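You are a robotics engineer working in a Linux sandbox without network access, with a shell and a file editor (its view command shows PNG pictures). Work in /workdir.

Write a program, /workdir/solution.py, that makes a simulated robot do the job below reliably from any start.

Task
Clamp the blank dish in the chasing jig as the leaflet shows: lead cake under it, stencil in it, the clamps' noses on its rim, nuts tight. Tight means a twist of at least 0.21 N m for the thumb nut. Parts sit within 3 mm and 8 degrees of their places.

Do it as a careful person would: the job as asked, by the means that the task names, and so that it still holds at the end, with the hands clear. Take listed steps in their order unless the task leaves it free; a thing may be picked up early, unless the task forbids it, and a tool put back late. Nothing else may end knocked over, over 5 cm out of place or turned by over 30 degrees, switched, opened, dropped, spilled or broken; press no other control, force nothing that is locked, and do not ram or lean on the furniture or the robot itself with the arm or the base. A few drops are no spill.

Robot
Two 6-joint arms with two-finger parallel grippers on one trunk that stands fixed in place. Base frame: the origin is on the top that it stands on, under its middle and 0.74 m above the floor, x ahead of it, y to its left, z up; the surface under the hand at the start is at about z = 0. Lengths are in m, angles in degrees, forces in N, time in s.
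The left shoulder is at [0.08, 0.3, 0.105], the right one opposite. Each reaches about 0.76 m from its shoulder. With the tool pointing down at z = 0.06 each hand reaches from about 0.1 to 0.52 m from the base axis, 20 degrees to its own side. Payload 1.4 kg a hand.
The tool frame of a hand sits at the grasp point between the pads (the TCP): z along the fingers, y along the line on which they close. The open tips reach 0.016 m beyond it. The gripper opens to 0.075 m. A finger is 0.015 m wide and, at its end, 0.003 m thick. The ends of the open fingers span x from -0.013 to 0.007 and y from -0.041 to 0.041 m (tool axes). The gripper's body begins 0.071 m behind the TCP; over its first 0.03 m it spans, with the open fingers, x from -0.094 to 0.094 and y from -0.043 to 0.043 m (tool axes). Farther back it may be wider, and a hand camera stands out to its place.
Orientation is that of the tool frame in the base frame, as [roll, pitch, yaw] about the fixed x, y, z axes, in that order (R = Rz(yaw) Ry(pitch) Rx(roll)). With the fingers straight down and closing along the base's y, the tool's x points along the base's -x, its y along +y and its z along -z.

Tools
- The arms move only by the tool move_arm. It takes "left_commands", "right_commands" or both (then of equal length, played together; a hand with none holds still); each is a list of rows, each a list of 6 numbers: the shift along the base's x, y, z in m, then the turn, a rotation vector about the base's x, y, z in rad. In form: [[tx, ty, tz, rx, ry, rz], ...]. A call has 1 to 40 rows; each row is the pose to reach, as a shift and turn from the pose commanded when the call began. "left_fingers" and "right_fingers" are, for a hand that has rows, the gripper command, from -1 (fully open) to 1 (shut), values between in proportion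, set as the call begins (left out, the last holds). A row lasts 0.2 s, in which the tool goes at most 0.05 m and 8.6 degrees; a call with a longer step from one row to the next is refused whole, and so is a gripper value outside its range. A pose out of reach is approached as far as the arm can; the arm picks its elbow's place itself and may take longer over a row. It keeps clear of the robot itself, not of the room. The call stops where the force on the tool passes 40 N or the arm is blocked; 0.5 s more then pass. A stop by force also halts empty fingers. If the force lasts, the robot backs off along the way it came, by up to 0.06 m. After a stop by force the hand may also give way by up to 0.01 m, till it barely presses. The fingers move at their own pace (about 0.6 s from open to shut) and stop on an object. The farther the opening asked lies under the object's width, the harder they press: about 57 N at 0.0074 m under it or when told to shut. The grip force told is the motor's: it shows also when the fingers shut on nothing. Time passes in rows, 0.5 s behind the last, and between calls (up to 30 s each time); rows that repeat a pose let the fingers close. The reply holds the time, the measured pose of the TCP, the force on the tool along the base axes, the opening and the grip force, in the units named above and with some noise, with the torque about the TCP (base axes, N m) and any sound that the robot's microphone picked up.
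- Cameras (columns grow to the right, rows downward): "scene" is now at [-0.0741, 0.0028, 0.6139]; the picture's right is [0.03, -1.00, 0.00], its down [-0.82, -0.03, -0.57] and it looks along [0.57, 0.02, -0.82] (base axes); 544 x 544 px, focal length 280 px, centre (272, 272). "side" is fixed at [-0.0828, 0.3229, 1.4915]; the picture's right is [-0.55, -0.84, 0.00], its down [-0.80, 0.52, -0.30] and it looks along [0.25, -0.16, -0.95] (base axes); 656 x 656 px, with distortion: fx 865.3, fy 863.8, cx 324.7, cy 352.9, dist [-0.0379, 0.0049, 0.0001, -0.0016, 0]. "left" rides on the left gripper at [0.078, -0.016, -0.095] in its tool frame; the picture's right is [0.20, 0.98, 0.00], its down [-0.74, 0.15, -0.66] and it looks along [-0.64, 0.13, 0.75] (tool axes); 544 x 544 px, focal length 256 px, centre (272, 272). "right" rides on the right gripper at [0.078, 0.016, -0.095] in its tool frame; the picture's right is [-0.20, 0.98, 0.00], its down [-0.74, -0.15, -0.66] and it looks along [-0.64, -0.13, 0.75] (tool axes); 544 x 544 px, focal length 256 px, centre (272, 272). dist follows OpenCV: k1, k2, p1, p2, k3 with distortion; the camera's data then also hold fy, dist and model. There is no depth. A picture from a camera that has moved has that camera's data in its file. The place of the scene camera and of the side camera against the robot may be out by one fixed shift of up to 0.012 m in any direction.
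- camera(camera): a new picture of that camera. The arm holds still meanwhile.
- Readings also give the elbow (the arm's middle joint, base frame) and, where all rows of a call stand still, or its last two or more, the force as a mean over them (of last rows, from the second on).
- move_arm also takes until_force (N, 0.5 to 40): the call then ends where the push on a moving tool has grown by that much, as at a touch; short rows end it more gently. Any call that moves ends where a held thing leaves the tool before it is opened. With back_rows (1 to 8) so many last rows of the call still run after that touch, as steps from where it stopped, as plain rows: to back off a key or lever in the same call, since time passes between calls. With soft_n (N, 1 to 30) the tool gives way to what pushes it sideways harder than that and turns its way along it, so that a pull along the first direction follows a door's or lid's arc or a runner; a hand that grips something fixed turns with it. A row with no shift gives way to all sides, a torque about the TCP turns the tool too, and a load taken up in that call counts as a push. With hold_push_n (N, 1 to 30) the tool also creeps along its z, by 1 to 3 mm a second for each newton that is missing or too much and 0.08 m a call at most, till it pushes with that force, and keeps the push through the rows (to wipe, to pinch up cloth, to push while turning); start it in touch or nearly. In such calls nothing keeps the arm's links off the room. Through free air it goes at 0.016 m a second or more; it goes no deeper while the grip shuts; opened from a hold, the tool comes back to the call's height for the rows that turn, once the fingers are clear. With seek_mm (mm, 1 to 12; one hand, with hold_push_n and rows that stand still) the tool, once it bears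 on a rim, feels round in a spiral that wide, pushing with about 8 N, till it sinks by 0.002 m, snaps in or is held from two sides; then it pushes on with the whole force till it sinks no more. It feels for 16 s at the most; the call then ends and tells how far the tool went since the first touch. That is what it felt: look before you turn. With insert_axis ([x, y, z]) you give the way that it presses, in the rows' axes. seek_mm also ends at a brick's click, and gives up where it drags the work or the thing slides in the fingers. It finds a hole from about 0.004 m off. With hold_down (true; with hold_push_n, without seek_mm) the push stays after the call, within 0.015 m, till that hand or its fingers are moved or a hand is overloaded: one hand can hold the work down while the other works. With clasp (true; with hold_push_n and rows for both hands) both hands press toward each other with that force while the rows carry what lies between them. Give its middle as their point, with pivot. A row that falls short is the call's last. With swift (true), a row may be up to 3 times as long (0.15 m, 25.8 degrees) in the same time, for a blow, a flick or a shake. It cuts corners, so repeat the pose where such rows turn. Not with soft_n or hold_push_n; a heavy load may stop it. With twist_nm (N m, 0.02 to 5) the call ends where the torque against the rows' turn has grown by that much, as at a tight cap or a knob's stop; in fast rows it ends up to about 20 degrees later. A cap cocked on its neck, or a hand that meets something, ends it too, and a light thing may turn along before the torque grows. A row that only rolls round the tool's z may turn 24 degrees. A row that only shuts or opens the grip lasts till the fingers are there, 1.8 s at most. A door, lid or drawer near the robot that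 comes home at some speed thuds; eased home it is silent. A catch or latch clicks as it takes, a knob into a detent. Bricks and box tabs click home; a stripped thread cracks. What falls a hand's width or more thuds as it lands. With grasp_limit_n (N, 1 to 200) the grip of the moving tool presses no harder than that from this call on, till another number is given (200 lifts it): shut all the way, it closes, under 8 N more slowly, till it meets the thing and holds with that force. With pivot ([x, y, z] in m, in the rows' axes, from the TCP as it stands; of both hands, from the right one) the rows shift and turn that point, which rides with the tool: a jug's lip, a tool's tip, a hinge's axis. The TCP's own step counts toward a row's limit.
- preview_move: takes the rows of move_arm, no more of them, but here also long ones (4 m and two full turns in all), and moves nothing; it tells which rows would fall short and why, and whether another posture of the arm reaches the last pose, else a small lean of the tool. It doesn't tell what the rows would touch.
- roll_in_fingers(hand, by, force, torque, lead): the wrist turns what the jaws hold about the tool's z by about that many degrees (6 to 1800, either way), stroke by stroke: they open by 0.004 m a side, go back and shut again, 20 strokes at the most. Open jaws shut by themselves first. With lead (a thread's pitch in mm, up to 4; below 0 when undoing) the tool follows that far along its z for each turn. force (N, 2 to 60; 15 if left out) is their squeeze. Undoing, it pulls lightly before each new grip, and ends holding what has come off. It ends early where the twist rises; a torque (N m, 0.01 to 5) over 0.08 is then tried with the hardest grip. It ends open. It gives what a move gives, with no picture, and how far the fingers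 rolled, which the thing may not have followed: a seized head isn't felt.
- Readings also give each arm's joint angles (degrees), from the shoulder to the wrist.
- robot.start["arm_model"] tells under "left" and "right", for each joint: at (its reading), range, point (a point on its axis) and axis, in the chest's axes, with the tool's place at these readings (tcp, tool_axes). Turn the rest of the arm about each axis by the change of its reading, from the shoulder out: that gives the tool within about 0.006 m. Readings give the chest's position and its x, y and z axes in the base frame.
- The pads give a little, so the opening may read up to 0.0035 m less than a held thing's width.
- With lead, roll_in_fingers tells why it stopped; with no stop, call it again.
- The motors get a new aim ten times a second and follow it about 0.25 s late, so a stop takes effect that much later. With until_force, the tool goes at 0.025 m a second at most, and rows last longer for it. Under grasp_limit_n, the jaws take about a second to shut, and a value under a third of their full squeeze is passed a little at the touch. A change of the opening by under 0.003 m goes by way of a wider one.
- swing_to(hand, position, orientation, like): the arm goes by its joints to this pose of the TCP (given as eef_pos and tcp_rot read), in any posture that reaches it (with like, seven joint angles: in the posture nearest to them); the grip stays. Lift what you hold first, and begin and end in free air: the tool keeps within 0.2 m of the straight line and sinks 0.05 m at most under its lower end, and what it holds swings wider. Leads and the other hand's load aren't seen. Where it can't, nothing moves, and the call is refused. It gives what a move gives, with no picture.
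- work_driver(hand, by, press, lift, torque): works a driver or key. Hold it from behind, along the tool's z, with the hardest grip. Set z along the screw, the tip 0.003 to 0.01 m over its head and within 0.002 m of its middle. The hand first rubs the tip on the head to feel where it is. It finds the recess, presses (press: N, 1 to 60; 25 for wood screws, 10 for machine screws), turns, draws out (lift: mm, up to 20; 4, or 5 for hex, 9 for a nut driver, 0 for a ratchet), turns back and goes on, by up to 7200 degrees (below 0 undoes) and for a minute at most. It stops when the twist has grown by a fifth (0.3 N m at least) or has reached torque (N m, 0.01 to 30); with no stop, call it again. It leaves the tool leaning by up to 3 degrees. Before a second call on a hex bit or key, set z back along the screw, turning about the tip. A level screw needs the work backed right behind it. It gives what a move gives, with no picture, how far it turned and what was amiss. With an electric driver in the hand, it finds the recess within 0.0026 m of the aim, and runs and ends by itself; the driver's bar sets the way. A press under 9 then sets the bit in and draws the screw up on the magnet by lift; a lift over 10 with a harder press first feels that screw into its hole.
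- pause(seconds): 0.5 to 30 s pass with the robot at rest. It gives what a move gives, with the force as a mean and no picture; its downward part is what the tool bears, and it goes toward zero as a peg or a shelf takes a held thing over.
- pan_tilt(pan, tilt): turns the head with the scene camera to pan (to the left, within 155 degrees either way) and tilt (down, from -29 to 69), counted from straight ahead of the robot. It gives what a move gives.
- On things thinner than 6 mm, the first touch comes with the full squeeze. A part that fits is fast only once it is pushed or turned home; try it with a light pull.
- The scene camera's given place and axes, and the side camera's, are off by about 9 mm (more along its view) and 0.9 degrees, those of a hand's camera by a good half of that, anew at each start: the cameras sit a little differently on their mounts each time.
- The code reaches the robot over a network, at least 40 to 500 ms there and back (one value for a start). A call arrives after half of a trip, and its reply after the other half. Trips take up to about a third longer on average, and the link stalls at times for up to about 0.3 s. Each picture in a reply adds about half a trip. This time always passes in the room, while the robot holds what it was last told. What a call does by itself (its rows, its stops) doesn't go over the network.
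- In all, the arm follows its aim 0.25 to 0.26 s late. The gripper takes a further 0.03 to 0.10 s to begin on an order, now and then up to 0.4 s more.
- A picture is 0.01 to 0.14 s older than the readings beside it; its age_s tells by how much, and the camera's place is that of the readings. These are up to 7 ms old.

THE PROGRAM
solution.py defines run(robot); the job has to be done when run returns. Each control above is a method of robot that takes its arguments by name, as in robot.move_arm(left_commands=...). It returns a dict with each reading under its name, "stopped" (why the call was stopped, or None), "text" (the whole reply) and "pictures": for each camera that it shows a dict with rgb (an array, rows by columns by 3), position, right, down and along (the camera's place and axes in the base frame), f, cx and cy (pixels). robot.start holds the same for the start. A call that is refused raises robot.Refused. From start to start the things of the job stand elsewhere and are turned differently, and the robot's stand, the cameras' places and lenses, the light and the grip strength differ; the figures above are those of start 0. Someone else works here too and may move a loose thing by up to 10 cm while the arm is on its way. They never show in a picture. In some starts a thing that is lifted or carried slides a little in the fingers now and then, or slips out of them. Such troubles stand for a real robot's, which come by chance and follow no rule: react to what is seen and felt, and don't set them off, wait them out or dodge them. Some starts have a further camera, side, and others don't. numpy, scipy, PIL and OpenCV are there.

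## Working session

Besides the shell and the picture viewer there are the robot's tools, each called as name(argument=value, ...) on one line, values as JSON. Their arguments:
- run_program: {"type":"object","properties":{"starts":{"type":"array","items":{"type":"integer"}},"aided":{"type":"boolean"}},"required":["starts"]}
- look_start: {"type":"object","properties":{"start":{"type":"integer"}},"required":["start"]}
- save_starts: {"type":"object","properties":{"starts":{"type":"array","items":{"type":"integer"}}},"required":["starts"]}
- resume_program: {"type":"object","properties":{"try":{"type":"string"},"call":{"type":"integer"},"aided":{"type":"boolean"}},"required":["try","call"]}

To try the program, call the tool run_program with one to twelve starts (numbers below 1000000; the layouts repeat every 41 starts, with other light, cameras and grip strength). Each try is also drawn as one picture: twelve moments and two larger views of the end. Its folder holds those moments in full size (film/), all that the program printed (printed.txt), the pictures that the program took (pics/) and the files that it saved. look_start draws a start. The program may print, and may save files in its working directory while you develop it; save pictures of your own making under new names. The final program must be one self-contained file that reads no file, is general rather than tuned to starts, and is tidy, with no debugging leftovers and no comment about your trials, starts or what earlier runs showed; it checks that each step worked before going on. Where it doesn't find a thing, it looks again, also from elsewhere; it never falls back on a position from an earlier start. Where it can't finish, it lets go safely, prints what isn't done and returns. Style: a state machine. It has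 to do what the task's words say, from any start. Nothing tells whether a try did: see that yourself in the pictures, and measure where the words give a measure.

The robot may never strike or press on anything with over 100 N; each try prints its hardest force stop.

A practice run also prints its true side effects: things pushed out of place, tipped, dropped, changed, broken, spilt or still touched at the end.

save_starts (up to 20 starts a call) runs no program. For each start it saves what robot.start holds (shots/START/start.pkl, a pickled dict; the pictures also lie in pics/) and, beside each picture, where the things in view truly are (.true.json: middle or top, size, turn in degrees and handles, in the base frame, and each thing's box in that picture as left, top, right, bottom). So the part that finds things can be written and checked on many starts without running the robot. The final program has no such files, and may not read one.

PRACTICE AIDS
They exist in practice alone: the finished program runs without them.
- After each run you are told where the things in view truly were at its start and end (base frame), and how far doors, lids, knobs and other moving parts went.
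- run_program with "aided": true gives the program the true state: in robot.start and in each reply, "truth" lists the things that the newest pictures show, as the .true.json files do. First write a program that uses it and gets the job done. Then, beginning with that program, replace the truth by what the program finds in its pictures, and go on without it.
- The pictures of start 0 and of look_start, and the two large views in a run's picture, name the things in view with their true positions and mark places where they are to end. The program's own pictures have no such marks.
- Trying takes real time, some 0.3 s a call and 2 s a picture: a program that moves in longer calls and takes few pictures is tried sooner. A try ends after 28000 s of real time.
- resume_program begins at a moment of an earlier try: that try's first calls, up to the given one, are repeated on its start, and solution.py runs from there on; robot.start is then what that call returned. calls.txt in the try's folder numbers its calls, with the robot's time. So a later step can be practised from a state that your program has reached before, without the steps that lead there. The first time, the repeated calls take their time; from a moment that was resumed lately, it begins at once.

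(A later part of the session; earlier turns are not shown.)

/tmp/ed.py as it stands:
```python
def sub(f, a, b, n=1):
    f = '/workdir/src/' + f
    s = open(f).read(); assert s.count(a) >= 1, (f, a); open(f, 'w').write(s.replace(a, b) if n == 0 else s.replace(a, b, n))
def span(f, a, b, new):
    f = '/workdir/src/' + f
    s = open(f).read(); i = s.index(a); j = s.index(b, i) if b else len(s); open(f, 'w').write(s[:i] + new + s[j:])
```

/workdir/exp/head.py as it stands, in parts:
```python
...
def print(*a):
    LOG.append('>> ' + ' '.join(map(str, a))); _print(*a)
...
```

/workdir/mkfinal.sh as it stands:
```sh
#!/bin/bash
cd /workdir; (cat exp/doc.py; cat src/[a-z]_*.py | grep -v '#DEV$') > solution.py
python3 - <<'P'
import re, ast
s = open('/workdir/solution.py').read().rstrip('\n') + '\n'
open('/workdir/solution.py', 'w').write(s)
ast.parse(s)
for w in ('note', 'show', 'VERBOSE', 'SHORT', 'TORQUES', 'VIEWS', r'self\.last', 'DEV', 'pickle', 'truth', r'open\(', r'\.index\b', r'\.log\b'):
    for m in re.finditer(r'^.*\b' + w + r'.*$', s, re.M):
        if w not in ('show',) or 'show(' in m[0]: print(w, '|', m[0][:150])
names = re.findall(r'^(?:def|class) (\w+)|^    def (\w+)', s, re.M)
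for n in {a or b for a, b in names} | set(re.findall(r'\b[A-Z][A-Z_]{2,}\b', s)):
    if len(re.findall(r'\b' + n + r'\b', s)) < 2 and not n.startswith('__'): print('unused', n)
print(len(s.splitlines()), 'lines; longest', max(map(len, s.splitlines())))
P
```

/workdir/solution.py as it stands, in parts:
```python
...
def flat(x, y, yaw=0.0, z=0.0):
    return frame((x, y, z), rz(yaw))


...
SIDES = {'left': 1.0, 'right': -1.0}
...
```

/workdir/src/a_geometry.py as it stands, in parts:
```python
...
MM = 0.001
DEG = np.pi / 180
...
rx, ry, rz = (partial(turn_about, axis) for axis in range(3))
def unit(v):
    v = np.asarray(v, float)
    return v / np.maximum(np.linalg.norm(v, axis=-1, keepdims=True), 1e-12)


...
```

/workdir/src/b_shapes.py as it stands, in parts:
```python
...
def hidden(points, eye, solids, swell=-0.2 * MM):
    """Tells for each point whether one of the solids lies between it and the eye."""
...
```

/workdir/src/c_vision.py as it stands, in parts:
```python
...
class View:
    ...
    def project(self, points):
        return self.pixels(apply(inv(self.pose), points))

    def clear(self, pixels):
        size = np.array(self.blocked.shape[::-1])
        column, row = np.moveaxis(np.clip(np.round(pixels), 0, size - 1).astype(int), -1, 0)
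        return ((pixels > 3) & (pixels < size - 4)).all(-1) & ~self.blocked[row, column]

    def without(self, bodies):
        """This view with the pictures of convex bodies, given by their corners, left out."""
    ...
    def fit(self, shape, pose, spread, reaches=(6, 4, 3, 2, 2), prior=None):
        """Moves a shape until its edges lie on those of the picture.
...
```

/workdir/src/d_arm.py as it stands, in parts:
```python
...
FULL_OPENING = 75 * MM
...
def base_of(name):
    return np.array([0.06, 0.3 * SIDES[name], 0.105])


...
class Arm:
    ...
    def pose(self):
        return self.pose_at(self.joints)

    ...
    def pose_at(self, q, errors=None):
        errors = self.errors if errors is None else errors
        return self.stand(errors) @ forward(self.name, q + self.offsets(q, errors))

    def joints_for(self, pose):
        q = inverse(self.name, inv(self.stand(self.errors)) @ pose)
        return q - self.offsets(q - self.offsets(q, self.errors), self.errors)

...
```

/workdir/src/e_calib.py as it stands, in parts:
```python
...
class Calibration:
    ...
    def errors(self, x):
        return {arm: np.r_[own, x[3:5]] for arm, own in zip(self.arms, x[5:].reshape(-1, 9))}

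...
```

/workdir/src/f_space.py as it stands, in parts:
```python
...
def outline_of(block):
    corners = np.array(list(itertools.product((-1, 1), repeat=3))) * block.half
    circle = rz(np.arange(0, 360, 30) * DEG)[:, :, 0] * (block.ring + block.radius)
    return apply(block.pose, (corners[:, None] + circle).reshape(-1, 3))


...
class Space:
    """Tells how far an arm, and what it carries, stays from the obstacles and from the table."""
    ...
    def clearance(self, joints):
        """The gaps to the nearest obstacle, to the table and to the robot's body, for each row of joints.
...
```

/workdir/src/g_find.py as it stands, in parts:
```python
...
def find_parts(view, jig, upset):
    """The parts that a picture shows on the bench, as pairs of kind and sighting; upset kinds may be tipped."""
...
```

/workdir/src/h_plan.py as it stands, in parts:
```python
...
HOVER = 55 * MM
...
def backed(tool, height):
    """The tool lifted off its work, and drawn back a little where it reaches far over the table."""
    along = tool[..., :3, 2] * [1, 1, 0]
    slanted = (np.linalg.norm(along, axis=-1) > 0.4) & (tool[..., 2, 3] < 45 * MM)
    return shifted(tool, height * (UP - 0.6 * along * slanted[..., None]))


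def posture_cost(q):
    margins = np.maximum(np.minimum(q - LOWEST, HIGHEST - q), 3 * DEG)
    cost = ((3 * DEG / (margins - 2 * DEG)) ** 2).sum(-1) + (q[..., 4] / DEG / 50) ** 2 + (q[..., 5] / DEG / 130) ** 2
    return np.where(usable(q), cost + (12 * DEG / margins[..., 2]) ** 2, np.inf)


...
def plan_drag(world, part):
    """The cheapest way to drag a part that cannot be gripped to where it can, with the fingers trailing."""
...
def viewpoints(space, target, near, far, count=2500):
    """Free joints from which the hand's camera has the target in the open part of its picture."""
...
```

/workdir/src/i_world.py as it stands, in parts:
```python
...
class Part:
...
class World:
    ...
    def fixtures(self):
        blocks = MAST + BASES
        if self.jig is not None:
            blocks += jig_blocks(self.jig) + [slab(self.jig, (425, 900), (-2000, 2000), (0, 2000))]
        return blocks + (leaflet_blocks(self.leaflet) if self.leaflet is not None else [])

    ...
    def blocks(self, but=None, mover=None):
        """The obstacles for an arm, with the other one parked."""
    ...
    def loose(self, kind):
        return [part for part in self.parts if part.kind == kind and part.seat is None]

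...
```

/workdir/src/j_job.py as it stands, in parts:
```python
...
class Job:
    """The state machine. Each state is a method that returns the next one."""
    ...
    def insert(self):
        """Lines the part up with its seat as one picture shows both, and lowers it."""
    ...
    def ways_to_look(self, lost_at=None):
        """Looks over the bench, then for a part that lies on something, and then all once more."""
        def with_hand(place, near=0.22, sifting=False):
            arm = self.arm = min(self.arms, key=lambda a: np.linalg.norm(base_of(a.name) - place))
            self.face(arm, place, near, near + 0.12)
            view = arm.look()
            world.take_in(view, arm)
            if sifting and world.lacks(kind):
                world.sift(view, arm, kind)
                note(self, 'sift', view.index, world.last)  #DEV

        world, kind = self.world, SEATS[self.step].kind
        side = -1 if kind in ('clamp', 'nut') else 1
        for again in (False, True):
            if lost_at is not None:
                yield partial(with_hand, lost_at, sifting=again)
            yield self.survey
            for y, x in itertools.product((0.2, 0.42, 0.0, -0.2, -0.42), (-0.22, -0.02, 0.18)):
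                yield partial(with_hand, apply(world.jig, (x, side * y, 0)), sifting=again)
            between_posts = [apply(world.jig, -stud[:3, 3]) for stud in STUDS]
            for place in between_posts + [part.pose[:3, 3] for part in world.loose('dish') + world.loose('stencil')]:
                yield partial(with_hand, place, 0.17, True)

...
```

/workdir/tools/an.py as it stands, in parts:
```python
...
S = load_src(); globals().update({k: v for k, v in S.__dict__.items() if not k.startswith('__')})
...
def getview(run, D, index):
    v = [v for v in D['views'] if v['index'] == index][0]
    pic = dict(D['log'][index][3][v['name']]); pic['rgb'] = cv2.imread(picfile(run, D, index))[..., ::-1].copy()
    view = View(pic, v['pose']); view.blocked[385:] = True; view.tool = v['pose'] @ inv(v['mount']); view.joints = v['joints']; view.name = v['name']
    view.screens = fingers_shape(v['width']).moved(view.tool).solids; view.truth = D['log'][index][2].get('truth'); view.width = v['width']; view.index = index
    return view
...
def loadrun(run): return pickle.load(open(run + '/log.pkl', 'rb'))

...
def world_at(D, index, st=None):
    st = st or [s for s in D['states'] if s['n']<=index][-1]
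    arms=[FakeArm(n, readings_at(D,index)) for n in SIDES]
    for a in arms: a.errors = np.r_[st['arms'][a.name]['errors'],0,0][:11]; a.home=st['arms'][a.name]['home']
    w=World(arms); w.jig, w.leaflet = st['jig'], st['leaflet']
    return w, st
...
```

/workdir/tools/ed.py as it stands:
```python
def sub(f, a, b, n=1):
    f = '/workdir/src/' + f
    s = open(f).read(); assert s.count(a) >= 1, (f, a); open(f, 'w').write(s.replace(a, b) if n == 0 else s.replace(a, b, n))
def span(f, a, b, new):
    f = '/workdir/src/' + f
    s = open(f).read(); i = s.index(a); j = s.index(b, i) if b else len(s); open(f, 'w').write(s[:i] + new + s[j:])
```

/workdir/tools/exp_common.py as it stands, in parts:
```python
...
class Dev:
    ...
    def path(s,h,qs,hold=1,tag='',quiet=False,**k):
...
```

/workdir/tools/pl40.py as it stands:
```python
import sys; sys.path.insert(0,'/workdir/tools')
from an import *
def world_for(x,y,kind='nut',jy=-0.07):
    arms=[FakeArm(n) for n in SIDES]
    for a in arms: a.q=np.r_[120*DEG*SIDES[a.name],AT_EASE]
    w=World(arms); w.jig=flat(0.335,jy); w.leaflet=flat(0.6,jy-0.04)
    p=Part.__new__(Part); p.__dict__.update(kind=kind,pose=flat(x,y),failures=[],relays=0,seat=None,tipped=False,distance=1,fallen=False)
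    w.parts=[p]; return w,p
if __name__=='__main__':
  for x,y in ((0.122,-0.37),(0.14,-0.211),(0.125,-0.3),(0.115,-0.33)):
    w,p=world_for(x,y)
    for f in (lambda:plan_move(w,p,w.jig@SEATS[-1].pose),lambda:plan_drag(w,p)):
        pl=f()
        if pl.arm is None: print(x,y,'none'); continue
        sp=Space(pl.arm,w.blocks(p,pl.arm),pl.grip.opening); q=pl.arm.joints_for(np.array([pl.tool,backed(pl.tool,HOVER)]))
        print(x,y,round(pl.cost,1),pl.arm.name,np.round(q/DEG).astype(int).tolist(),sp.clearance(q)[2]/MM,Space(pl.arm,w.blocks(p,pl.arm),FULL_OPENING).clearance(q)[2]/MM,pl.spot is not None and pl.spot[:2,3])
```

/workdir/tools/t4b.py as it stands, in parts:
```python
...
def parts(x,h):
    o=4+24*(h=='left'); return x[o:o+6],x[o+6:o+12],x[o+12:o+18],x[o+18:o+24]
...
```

run_program(starts=[38,40], aided=true)

```text
start 38: the program ran to its end; ended at 1803 s after 714 calls; force stops 0; side effects: none; picture: runs/033_start38/film.png
truly, at the start (base frame, m): lead cake middle [0.346, 0.139, 0.007], turned 1.0 degrees; blank dish middle [0.207, 0.119, 0.016], turned -9.0 degrees; scale stencil middle [0.334, 0.302, 0.018], turned -179.0 degrees; strap clamp middle [0.283, -0.385, 0.006], turned 13.0 degrees; strap clamp middle [0.471, -0.14, 0.006], turned -133.0 degrees; strap clamp middle [0.374, -0.284, 0.006], turned 163.0 degrees; thumb nut middle [0.414, 0.092, 0.008], turned 74.0 degrees; thumb nut middle [0.14, -0.211, 0.008], turned 111.0 degrees; jig leaflet middle [0.628, -0.067, 0.133], turned -85.0 degrees
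truly, at the end (base frame, m): lead cake middle [0.335, -0.07, 0.023], turned -29.0 degrees; blank dish middle [0.334, -0.07, 0.04], turned -55.0 degrees; scale stencil middle [0.335, -0.07, 0.052], turned -123.0 degrees; strap clamp middle [0.423, -0.07, 0.062], turned 0.0 degrees; strap clamp middle [0.29, -0.147, 0.062], turned -120.0 degrees; strap clamp middle [0.29, 0.007, 0.062], turned 120.0 degrees; thumb nut middle [0.291, 0.006, 0.076], turned 19.0 degrees; thumb nut middle [0.291, -0.146, 0.076], turned 12.0 degrees; thumb nut middle [0.423, -0.07, 0.076], turned -124.0 degrees
approach: the right arm stopped: out of reach
The dish is clamped in the jig.

start 40: the program ran to its end; ended at 1174 s after 513 calls; force stops 0; side effects: none; picture: runs/033_start40/film.png
truly, at the start (base frame, m): lead cake middle [0.511, 0.229, 0.007], turned -131.0 degrees; blank dish middle [0.264, 0.219, 0.016], turned -170.0 degrees; scale stencil middle [0.399, 0.386, 0.018], turned 175.0 degrees; strap clamp middle [0.418, -0.362, 0.006], turned -138.0 degrees; strap clamp middle [0.313, -0.437, 0.006], turned -104.0 degrees; strap clamp middle [0.26, -0.296, 0.006], turned 104.0 degrees; thumb nut middle [0.461, -0.421, 0.008], turned 162.0 degrees; thumb nut middle [0.122, -0.37, 0.008], turned 158.0 degrees; thumb nut middle [0.361, -0.25, 0.008], turned 49.0 degrees; jig leaflet middle [0.584, -0.115, 0.133], turned -92.0 degrees
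truly, at the end (base frame, m): lead cake middle [0.335, -0.071, 0.023], turned -162.0 degrees; blank dish middle [0.334, -0.071, 0.04], turned 99.0 degrees; scale stencil middle [0.335, -0.072, 0.052], turned 104.0 degrees; strap clamp middle [0.291, 0.006, 0.062], turned 120.0 degrees; strap clamp middle [0.29, -0.147, 0.062], turned -120.0 degrees; strap clamp middle [0.424, -0.07, 0.062], turned -1.0 degrees; thumb nut middle [0.291, 0.006, 0.083], turned -111.0 degrees; thumb nut middle [0.122, -0.37, 0.008], turned 158.0 degrees; thumb nut middle [0.423, -0.07, 0.083], turned -69.0 degrees
grasp: the stencil is not held as it was
The stencil has slipped out.
carry: the left arm stopped: stopped in row 14 (left hand): the held thing left the tool; the commanded pose is now the measured one
The stencil has slipped out.
No nut was found that can be picked up.
Not done: a nut is not in its place; a nut is not tight; a nut is not tight.
```

```bash
cd /workdir; export OMP_NUM_THREADS=1; grep -n "nu(" runs/033_start40/notes.txt | cut -c1-220 | awk 'NR<=2 || NR%9==0' | head -9; grep -n "plan nut" runs/033_start40/notes.txt | cut -c1-200; cat > tools/p40.py <<'P'
import sys; sys.path.insert(0,'/workdir/tools')
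from pl40 import *
D=loadrun('/workdir/runs/033_start40'); st=D['states'][-2]
w,_=world_at(D,st['n'],st)
for a in w.arms: w.parking[a]=st['parking'][a.name]; print(a.name,a.errors[:6]/DEG,a.errors[6:]/MM)
w.parts=[]
for d in st['parts']:
    p=Part.__new__(Part); p.__dict__.update(d,failures=[]); w.parts.append(p)
L=w.loose('nut'); print([p.pose[:3,3]/MM for p in L])
p=L[0]
def go(tag):
    pl=plan_drag(w,p)
    if pl.arm is None: print(tag,'none'); return
    sp=Space(pl.arm,w.blocks(p,pl.arm),0); q=pl.arm.joints_for(np.array([pl.tool,backed(pl.tool,HOVER)]))
    print(tag,round(pl.cost,1),pl.arm.name,np.round(q/DEG).astype(int).tolist(),(sp.clearance(q)/MM).round().tolist(),pl.spot[:2,3])
go('now')
S.PRESS_ANGLES=[(l,0) for l in (-45,-37,-30,-15,0,15,30)]+list(itertools.product((30,42,54),(-80,80)))+list(itertools.product((-40,-30,-20,20),(-80,-45,45,80))); go('more')
P
timeout 60 python3 tools/p40.py
```

```text
20:37 t122 ca(514,229 q0.91) cl(313,-437 q0.74) cl(260,-298 q0.84) cl(417,-364 q0.78) di(264,219 q0.91) nu(361,-251 q0.88) nu(462,-423 q0.83) st(403,387 q0.93)
217:287 t564 plan nut right [ 361.7 -249.4   18.7] [-180.  -10. -150.] 3.3 0.0263 False
242:319 t618 plan nut right [ 460.7 -418.7   18.7] [180.  10. 135.] 1.7 0.0263 False
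left [ 0.3  -0.03 -0.14 -2.26  0.56  2.86] [-10.46  -2.79  -4.73  -3.57 -13.53]
right [-0.35  0.24 -0.07 -0.86 -0.67  3.02] [ -3.28  -1.39  -2.31  -3.57 -13.53]
[]Traceback (most recent call last):
  File "/workdir/tools/p40.py", line 10, in <module>
    p=L[0]
      ~^^^
IndexError: list index out of range
```

```bash
cd /workdir; export OMP_NUM_THREADS=1; cat > tools/p40.py <<'P'
import sys; sys.path.insert(0,'/workdir/tools')
from pl40 import *
run='/workdir/runs/033_start40'
D=loadrun(run); st=D['states'][-2]
w,_=world_at(D,st['n'],st)
for a in w.arms: w.parking[a]=st['parking'][a.name]
nut=np.array([0.122,-0.37,0.01])
for v in D['views']:
    if v['name']=='right' and v['index']>345 and np.linalg.norm(v['pose'][:2,3]-nut[:2])<0.25:
        view=getview(run,D,v['index']); px=view.project(nut)
        if not view.clear(px): continue
        m=view.without([outline_of(b) for b in w.fixtures()])
        f=[(k,np.round(s.fit.pose[:2,3]/MM),round(float(s.score),2)) for k,s in find_parts(m,w.jig,set())] if m.clear(px) else 'masked'
        print(v['index'],np.round(v['pose'][:3,3]/MM),px.round(),'finger' if hidden(nut[None],view.pose[:3,3],view.screens)[0] else '',f)
_,p=world_for(0.123,-0.371); w.parts=[p]
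pl=plan_drag(w,p)
if pl.arm is None: print('none')
else:
    sp=Space(pl.arm,w.blocks(p,pl.arm),0); q=pl.arm.joints_for(np.array([pl.tool,backed(pl.tool,HOVER)]))
    print(round(pl.cost,1),pl.arm.name,np.round(q/DEG).astype(int).tolist(),(sp.clearance(q)/MM).round().tolist(),pl.spot[:2,3])
arm=w.arms[1]; w.parts=[]
for b in (-55,0,55):
    out=rz(b*DEG)[:,0]; place=base_of('right')*[1,1,0]+0.11*out
    o=viewpoints(Space(arm,w.blocks(mover=arm),FULL_OPENING),place,0.17,0.29)
    e=(arm.pose_at(o)@arm.mount)[:,:3,3]; s=unit(e-place)
    c=posture_cost(o)+np.abs(o-arm.joints).sum(1)-8*s[:,2]-10*np.abs(s@out)
    print(b,len(o),np.round(e[c.argmin()]/MM) if len(o) else '',np.round(place/MM))
P
timeout 60 python3 tools/p40.py
```

```text
34.3 right [[-66, -13, 143, 66, -5, 20], [-66, -17, 133, 80, -5, 20]] [[7.0, 31.0], [15.0, 70.0], [6.0, 18.0]] [ 0.17 -0.45]
-55 11 [ 109. -413.  203.] [ 123. -390.    0.]
0 16 [ 204. -288.  207.] [ 170. -300.    0.]
55 9 [  12. -209.  182.] [ 123. -210.    0.]
```

```bash
cd /workdir; export OMP_NUM_THREADS=1; python3 - <<'P'
import sys
sys.path.insert(0,'tools')
from ed import *
sub('j_job.py', """            yield self.survey
""", """            yield self.survey
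            for name, bearing in itertools.product(sorted(SIDES, key=lambda name: -side * SIDES[name]), (55, 0, 105, -55)):
                yield partial(with_hand, base_of(name) * [1, 1, 0] + 0.11 * rz(bearing * SIDES[name] * DEG)[:, 0], 0.17)
""")
sub('j_job.py', '"""Looks over the bench, then for a part that lies on something, and then all once more."""',
    '"""Looks around the arms\' bases and over the bench, then for a part that lies on something, and all again."""')
P
./mkfinal.sh; python3 - <<'P'
import solution as s, types, numpy as np
j=s.Job.__new__(s.Job); j.step=8; j.world=types.SimpleNamespace(jig=s.flat(0.335,-0.07), loose=lambda k:[])
L=list(j.ways_to_look()); print(len(L), [np.round(l.args[0],2).tolist() for l in L[1:9]])
P
cp solution.py old/final_b.py; cp -r src old/src_ctx11b; md5sum solution.py
```

```text
\.log\b |     red, green, blue = np.moveaxis(np.log(np.maximum(view.sample(pixels), 0) + 4), 2, 0)
unused INTER_CUBIC
unused TCP
unused BORDER_CONSTANT
unused BORDER_REPLICATE
2195 lines; longest 127
54 [[0.12, -0.39, 0.0], [0.17, -0.3, 0.0], [0.03, -0.41, 0.0], [0.12, -0.21, 0.0], [0.12, 0.39, 0.0], [0.17, 0.3, 0.0], [0.03, 0.41, 0.0], [0.12, 0.21, 0.0]]
1b1f775528d78d9de6048e14dc9ad3d3  solution.py
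```

run_program(starts=[81,79,72,73,74,75,76,77,78,80], aided=false)

```text
start 81: the program ran to its end; ended at 2473 s after 851 calls; force stops 0; side effects: none; picture: runs/034_start81/film.png
truly, at the start (base frame, m): lead cake middle [0.511, 0.229, 0.007], turned -131.0 degrees; blank dish middle [0.264, 0.219, 0.016], turned -170.0 degrees; scale stencil middle [0.399, 0.386, 0.018], turned 175.0 degrees; strap clamp middle [0.418, -0.362, 0.006], turned -138.0 degrees; strap clamp middle [0.313, -0.437, 0.006], turned -104.0 degrees; strap clamp middle [0.26, -0.296, 0.006], turned 104.0 degrees; thumb nut middle [0.461, -0.421, 0.008], turned 162.0 degrees; thumb nut middle [0.122, -0.37, 0.008], turned 158.0 degrees; thumb nut middle [0.361, -0.25, 0.008], turned 49.0 degrees; jig leaflet middle [0.584, -0.115, 0.133], turned -92.0 degrees
truly, at the end (base frame, m): lead cake middle [0.335, -0.07, 0.023], turned -161.0 degrees; blank dish middle [0.336, -0.071, 0.04], turned 98.0 degrees; scale stencil middle [0.336, -0.071, 0.052], turned 115.0 degrees; strap clamp middle [0.291, 0.007, 0.062], turned 120.0 degrees; strap clamp middle [0.424, -0.071, 0.062], turned 0.0 degrees; strap clamp middle [0.29, -0.148, 0.062], turned -120.0 degrees; thumb nut middle [0.423, -0.07, 0.076], turned 168.0 degrees; thumb nut middle [0.291, -0.146, 0.076], turned -168.0 degrees; thumb nut middle [0.291, 0.006, 0.076], turned 72.0 degrees
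grasp: the nut is not where it was
approach: the right arm stopped: out of reach
drag: the right arm stopped: out of reach
approach: the right arm stopped: out of reach
drag: the right arm stopped: out of reach
drag: the right arm stopped: out of reach
drag: the right arm stopped: out of reach
drag: the right arm stopped: out of reach
drag: the right arm stopped: out of reach
drag: the right arm stopped: out of reach
drag: the right arm stopped: out of reach
drag: the right arm stopped: out of reach
drag: the right arm stopped: out of reach
drag: the right arm stopped: out of reach
drag: the right arm stopped: out of reach
drag: the right arm stopped: out of reach
The dish is clamped in the jig.

start 79: the program ran to its end; ended at 2025 s after 777 calls; force stops 0; side effects: none; picture: runs/034_start79/film.png
truly, at the start (base frame, m): lead cake middle [0.346, 0.139, 0.007], turned 1.0 degrees; blank dish middle [0.207, 0.119, 0.016], turned -9.0 degrees; scale stencil middle [0.334, 0.302, 0.018], turned -179.0 degrees; strap clamp middle [0.283, -0.385, 0.006], turned 13.0 degrees; strap clamp middle [0.471, -0.14, 0.006], turned -133.0 degrees; strap clamp middle [0.374, -0.284, 0.006], turned 163.0 degrees; thumb nut middle [0.414, 0.092, 0.008], turned 74.0 degrees; thumb nut middle [0.14, -0.211, 0.008], turned 111.0 degrees; jig leaflet middle [0.628, -0.067, 0.133], turned -85.0 degrees
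truly, at the end (base frame, m): lead cake middle [0.336, -0.07, 0.023], turned -13.0 degrees; blank dish middle [0.335, -0.07, 0.04], turned -69.0 degrees; scale stencil middle [0.335, -0.071, 0.052], turned -104.0 degrees; strap clamp middle [0.423, -0.07, 0.062], turned 0.0 degrees; strap clamp middle [0.29, -0.148, 0.062], turned -120.0 degrees; strap clamp middle [0.291, 0.007, 0.062], turned 121.0 degrees; thumb nut middle [0.423, -0.07, 0.076], turned 23.0 degrees; thumb nut middle [0.291, -0.146, 0.076], turned -1.0 degrees; thumb nut middle [0.291, 0.006, 0.076], turned 26.0 degrees
approach: the right arm stopped: out of reach
examine: the fingers did not close on the nut
The dish is clamped in the jig.

start 72: the program ran to its end; ended at 1595 s after 659 calls; force stops 0; side effects: none; picture: runs/034_start72/film.png
truly, at the start (base frame, m): lead cake middle [0.48, 0.523, 0.007], turned -15.0 degrees; blank dish middle [0.199, 0.501, 0.016], turned -134.0 degrees; scale stencil middle [0.418, 0.675, 0.018], turned -60.0 degrees; strap clamp middle [0.365, 0.004, 0.006], turned 0.0 degrees; strap clamp middle [0.369, -0.2, 0.006], turned 148.0 degrees; strap clamp middle [0.228, 0.083, 0.006], turned -94.0 degrees; thumb nut middle [0.396, 0.063, 0.008], turned 73.0 degrees; thumb nut middle [0.287, -0.072, 0.008], turned 96.0 degrees; thumb nut middle [0.185, -0.08, 0.008], turned -57.0 degrees; jig leaflet middle [0.603, 0.216, 0.133], turned -83.0 degrees
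truly, at the end (base frame, m): lead cake middle [0.335, 0.23, 0.023], turned -60.0 degrees; blank dish middle [0.335, 0.23, 0.04], turned 170.0 degrees; scale stencil middle [0.335, 0.23, 0.052], turned -121.0 degrees; strap clamp middle [0.29, 0.307, 0.062], turned 120.0 degrees; strap clamp middle [0.291, 0.154, 0.062], turned -120.0 degrees; strap clamp middle [0.424, 0.23, 0.062], turned 1.0 degrees; thumb nut middle [0.291, 0.154, 0.076], turned 32.0 degrees; thumb nut middle [0.291, 0.306, 0.076], turned 117.0 degrees; thumb nut middle [0.423, 0.23, 0.076], turned -18.0 degrees
The dish is clamped in the jig.

start 73: the program ran to its end; ended at 2124 s after 792 calls; force stops 0; side effects: none; picture: runs/034_start73/film.png
truly, at the start (base frame, m): lead cake middle [0.314, 0.433, 0.007], turned 105.0 degrees; blank dish middle [0.182, 0.139, 0.016], turned -75.0 degrees; scale stencil middle [0.457, 0.255, 0.018], turned -178.0 degrees; strap clamp middle [0.183, -0.2, 0.006], turned -33.0 degrees; strap clamp middle [0.353, -0.267, 0.006], turned 160.0 degrees; strap clamp middle [0.512, -0.445, 0.006], turned 73.0 degrees; thumb nut middle [0.44, -0.172, 0.008], turned -166.0 degrees; thumb nut middle [0.467, -0.364, 0.008], turned 67.0 degrees; thumb nut middle [0.386, -0.208, 0.008], turned -82.0 degrees; jig leaflet middle [0.594, -0.101, 0.133], turned -86.0 degrees
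truly, at the end (base frame, m): lead cake middle [0.335, -0.069, 0.023], turned 29.0 degrees; blank dish middle [0.335, -0.07, 0.04], turned -137.0 degrees; scale stencil middle [0.335, -0.07, 0.052], turned 152.0 degrees; strap clamp middle [0.423, -0.07, 0.062], turned 1.0 degrees; strap clamp middle [0.29, 0.007, 0.062], turned 120.0 degrees; strap clamp middle [0.29, -0.147, 0.062], turned -121.0 degrees; thumb nut middle [0.291, 0.006, 0.076], turned -112.0 degrees; thumb nut middle [0.291, -0.146, 0.076], turned 132.0 degrees; thumb nut middle [0.423, -0.07, 0.076], turned -39.0 degrees
grasp: the left arm stopped: stopped in row 11 (left hand): the held thing left the tool; the commanded pose is now the measured one
The cake has slipped out.
grasp: the right arm stopped: out of reach
grasp: the right arm stopped: stopped in row 10 (right hand): the held thing left the tool; the commanded pose is now the measured one
The clamp has slipped out.
The dish is clamped in the jig.

start 74: the program ran to its end; ended at 1634 s after 686 calls; force stops 0; side effects: none; picture: runs/034_start74/film.png
truly, at the start (base frame, m): lead cake middle [0.434, 0.09, 0.007], turned 113.0 degrees; blank dish middle [0.166, 0.123, 0.016], turned 77.0 degrees; scale stencil middle [0.311, 0.297, 0.018], turned 15.0 degrees; strap clamp middle [0.421, -0.505, 0.006], turned 59.0 degrees; strap clamp middle [0.248, -0.352, 0.006], turned 133.0 degrees; strap clamp middle [0.454, -0.374, 0.006], turned 8.0 degrees; thumb nut middle [0.352, -0.324, 0.008], turned -136.0 degrees; thumb nut middle [0.266, -0.254, 0.008], turned -60.0 degrees; thumb nut middle [0.423, -0.214, 0.008], turned -10.0 degrees; jig leaflet middle [0.632, -0.023, 0.133], turned -100.0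 degrees
truly, at the end (base frame, m): lead cake middle [0.335, -0.07, 0.023], turned 83.0 degrees; blank dish middle [0.335, -0.07, 0.04], turned 30.0 degrees; scale stencil middle [0.335, -0.07, 0.052], turned 104.0 degrees; strap clamp middle [0.423, -0.071, 0.062], turned 0.0 degrees; strap clamp middle [0.29, -0.147, 0.062], turned -121.0 degrees; strap clamp middle [0.291, 0.006, 0.062], turned 120.0 degrees; thumb nut middle [0.291, -0.146, 0.076], turned -122.0 degrees; thumb nut middle [0.291, 0.006, 0.076], turned -26.0 degrees; thumb nut middle [0.423, -0.07, 0.076], turned -40.0 degrees
The dish is clamped in the jig.

start 75: the program ran to its end; ended at 1837 s after 732 calls; force stops 0; side effects: none; picture: runs/034_start75/film.png
truly, at the start (base frame, m): lead cake middle [0.365, 0.369, 0.007], turned 31.0 degrees; blank dish middle [0.044, 0.519, 0.016], turned 2.0 degrees; scale stencil middle [0.296, 0.548, 0.018], turned -101.0 degrees; strap clamp middle [0.247, -0.035, 0.006], turned -34.0 degrees; strap clamp middle [0.386, -0.171, 0.006], turned 93.0 degrees; strap clamp middle [0.224, -0.212, 0.006], turned -41.0 degrees; thumb nut middle [0.321, -0.099, 0.008], turned -99.0 degrees; thumb nut middle [0.395, -0.265, 0.008], turned 71.0 degrees; thumb nut middle [0.357, -0.025, 0.008], turned -115.0 degrees; jig leaflet middle [0.559, 0.145, 0.133], turned -92.0 degrees
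truly, at the end (base frame, m): lead cake middle [0.285, 0.18, 0.023], turned -13.0 degrees; blank dish middle [0.285, 0.179, 0.04], turned -109.0 degrees; scale stencil middle [0.284, 0.179, 0.052], turned -161.0 degrees; strap clamp middle [0.24, 0.104, 0.062], turned -120.0 degrees; strap clamp middle [0.373, 0.18, 0.062], turned 0.0 degrees; strap clamp middle [0.241, 0.257, 0.062], turned 120.0 degrees; thumb nut middle [0.373, 0.18, 0.076], turned -85.0 degrees; thumb nut middle [0.241, 0.104, 0.076], turned 110.0 degrees; thumb nut middle [0.241, 0.256, 0.076], turned -152.0 degrees
grasp: the dish is not held as it was
The dish has slipped out.
grasp: the clamp is not where it was
The dish is clamped in the jig.

start 76: the program ran to its end; ended at 1849 s after 676 calls; force stops 0; side effects: none; picture: runs/034_start76/film.png
truly, at the start (base frame, m): lead cake middle [0.151, 0.635, 0.007], turned 157.0 degrees; blank dish middle [0.21, 0.428, 0.016], turned -39.0 degrees; scale stencil middle [0.434, 0.646, 0.018], turned -69.0 degrees; strap clamp middle [0.205, 0.111, 0.006], turned -111.0 degrees; strap clamp middle [0.262, 0.028, 0.006], turned 36.0 degrees; strap clamp middle [0.454, 0.089, 0.006], turned -162.0 degrees; thumb nut middle [0.363, 0.052, 0.008], turned 90.0 degrees; thumb nut middle [0.256, -0.085, 0.008], turned 49.0 degrees; thumb nut middle [0.458, 0.032, 0.008], turned -92.0 degrees; jig leaflet middle [0.613, 0.206, 0.133], turned -95.0 degrees
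truly, at the end (base frame, m): lead cake middle [0.336, 0.23, 0.023], turned 52.0 degrees; blank dish middle [0.337, 0.23, 0.04], turned -84.0 degrees; scale stencil middle [0.336, 0.231, 0.052], turned -130.0 degrees; strap clamp middle [0.29, 0.307, 0.062], turned 120.0 degrees; strap clamp middle [0.423, 0.23, 0.062], turned 0.0 degrees; strap clamp middle [0.29, 0.153, 0.062], turned -120.0 degrees; thumb nut middle [0.291, 0.154, 0.076], turned 68.0 degrees; thumb nut middle [0.423, 0.23, 0.076], turned 60.0 degrees; thumb nut middle [0.291, 0.306, 0.076], turned -101.0 degrees
carry: the left arm stopped: stopped in row 11 (left hand): the held thing left the tool; the commanded pose is now the measured one
The nut has slipped out.
The dish is clamped in the jig.

start 77: the program ran to its end; ended at 1599 s after 666 calls; force stops 0; side effects: none; picture: runs/034_start77/film.png
truly, at the start (base frame, m): lead cake middle [0.539, 0.798, 0.007], turned 72.0 degrees; blank dish middle [0.133, 0.529, 0.016], turned 94.0 degrees; scale stencil middle [0.307, 0.609, 0.018], turned -119.0 degrees; strap clamp middle [0.384, 0.145, 0.006], turned -157.0 degrees; strap clamp middle [0.268, 0.145, 0.006], turned 150.0 degrees; strap clamp middle [0.349, -0.034, 0.006], turned -65.0 degrees; thumb nut middle [0.153, -0.046, 0.008], turned -118.0 degrees; thumb nut middle [0.447, 0.224, 0.008], turned -82.0 degrees; thumb nut middle [0.164, 0.233, 0.008], turned 113.0 degrees; jig leaflet middle [0.641, 0.352, 0.133], turned -93.0 degrees
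truly, at the end (base frame, m): lead cake middle [0.335, 0.33, 0.023], turned 43.0 degrees; blank dish middle [0.336, 0.329, 0.04], turned -7.0 degrees; scale stencil middle [0.337, 0.33, 0.052], turned -150.0 degrees; strap clamp middle [0.29, 0.407, 0.062], turned 120.0 degrees; strap clamp middle [0.291, 0.254, 0.062], turned -120.0 degrees; strap clamp middle [0.423, 0.33, 0.062], turned 0.0 degrees; thumb nut middle [0.291, 0.406, 0.076], turned -61.0 degrees; thumb nut middle [0.423, 0.33, 0.076], turned -87.0 degrees; thumb nut middle [0.291, 0.254, 0.076], turned 57.0 degrees
The dish is clamped in the jig.

start 78: the program ran to its end; ended at 1741 s after 709 calls; force stops 0; side effects: none; picture: runs/034_start78/film.png
truly, at the start (base frame, m): lead cake middle [0.233, 0.294, 0.007], turned -17.0 degrees; blank dish middle [0.384, 0.351, 0.016], turned -97.0 degrees; scale stencil middle [0.508, 0.601, 0.018], turned 50.0 degrees; strap clamp middle [0.151, 0.049, 0.006], turned -13.0 degrees; strap clamp middle [0.397, -0.242, 0.006], turned 101.0 degrees; strap clamp middle [0.327, -0.055, 0.006], turned -49.0 degrees; thumb nut middle [0.267, -0.111, 0.008], turned -31.0 degrees; thumb nut middle [0.37, -0.131, 0.008], turned 154.0 degrees; thumb nut middle [0.228, 0.001, 0.008], turned -95.0 degrees; jig leaflet middle [0.62, 0.133, 0.133], turned -94.0 degrees
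truly, at the end (base frame, m): lead cake middle [0.335, 0.131, 0.023], turned -76.0 degrees; blank dish middle [0.335, 0.129, 0.04], turned -139.0 degrees; scale stencil middle [0.335, 0.129, 0.052], turned -10.0 degrees; strap clamp middle [0.29, 0.206, 0.062], turned 119.0 degrees; strap clamp middle [0.291, 0.053, 0.062], turned -121.0 degrees; strap clamp middle [0.423, 0.13, 0.062], turned 1.0 degrees; thumb nut middle [0.291, 0.054, 0.076], turned -49.0 degrees; thumb nut middle [0.291, 0.206, 0.076], turned 151.0 degrees; thumb nut middle [0.423, 0.13, 0.076], turned -40.0 degrees
grasp: the right arm stopped: stopped in row 13 (right hand): the held thing left the tool; the commanded pose is now the measured one
The clamp has slipped out.
The dish is clamped in the jig.

start 80: the program ran to its end; ended at 1791 s after 738 calls; force stops 0; side effects: none; picture: runs/034_start80/film.png
truly, at the start (base frame, m): lead cake middle [0.179, 0.161, 0.007], turned -174.0 degrees; blank dish middle [0.252, 0.394, 0.016], turned -24.0 degrees; scale stencil middle [0.503, 0.454, 0.018], turned -31.0 degrees; strap clamp middle [0.285, -0.228, 0.006], turned 72.0 degrees; strap clamp middle [0.35, -0.286, 0.006], turned 47.0 degrees; strap clamp middle [0.296, -0.14, 0.006], turned 0.0 degrees; thumb nut middle [0.156, -0.204, 0.008], turned 8.0 degrees; thumb nut middle [0.369, -0.133, 0.008], turned 56.0 degrees; thumb nut middle [0.44, -0.226, 0.008], turned -97.0 degrees; jig leaflet middle [0.602, 0.089, 0.133], turned -82.0 degrees
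truly, at the end (base frame, m): lead cake middle [0.335, 0.03, 0.023], turned 156.0 degrees; blank dish middle [0.335, 0.03, 0.04], turned -133.0 degrees; scale stencil middle [0.336, 0.029, 0.052], turned -93.0 degrees; strap clamp middle [0.423, 0.03, 0.062], turned 0.0 degrees; strap clamp middle [0.29, -0.047, 0.062], turned -120.0 degrees; strap clamp middle [0.291, 0.106, 0.062], turned 120.0 degrees; thumb nut middle [0.291, 0.106, 0.076], turned 112.0 degrees; thumb nut middle [0.423, 0.03, 0.076], turned 69.0 degrees; thumb nut middle [0.291, -0.046, 0.076], turned -108.0 degrees
The dish is clamped in the jig.
```

View /workdir/runs/034_start81/film.png

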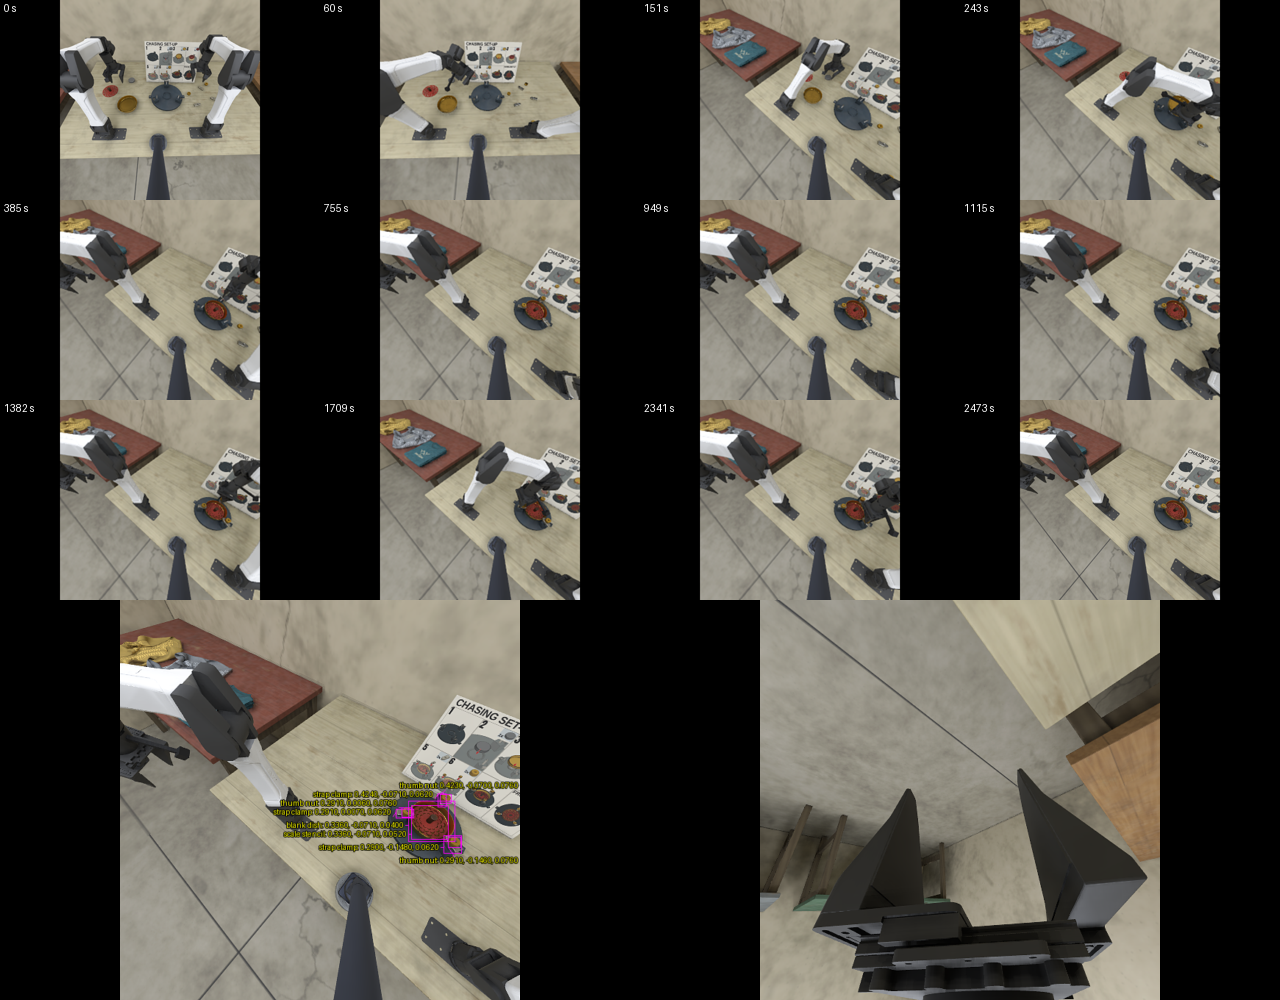

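```bash
cd /workdir; md5sum solution.py runs/034_start81/solution.py; grep -c "DEV\|pickle\|truth" solution.py
```

```text
1b1f775528d78d9de6048e14dc9ad3d3  solution.py
1b1f775528d78d9de6048e14dc9ad3d3  runs/034_start81/solution.py
0
```

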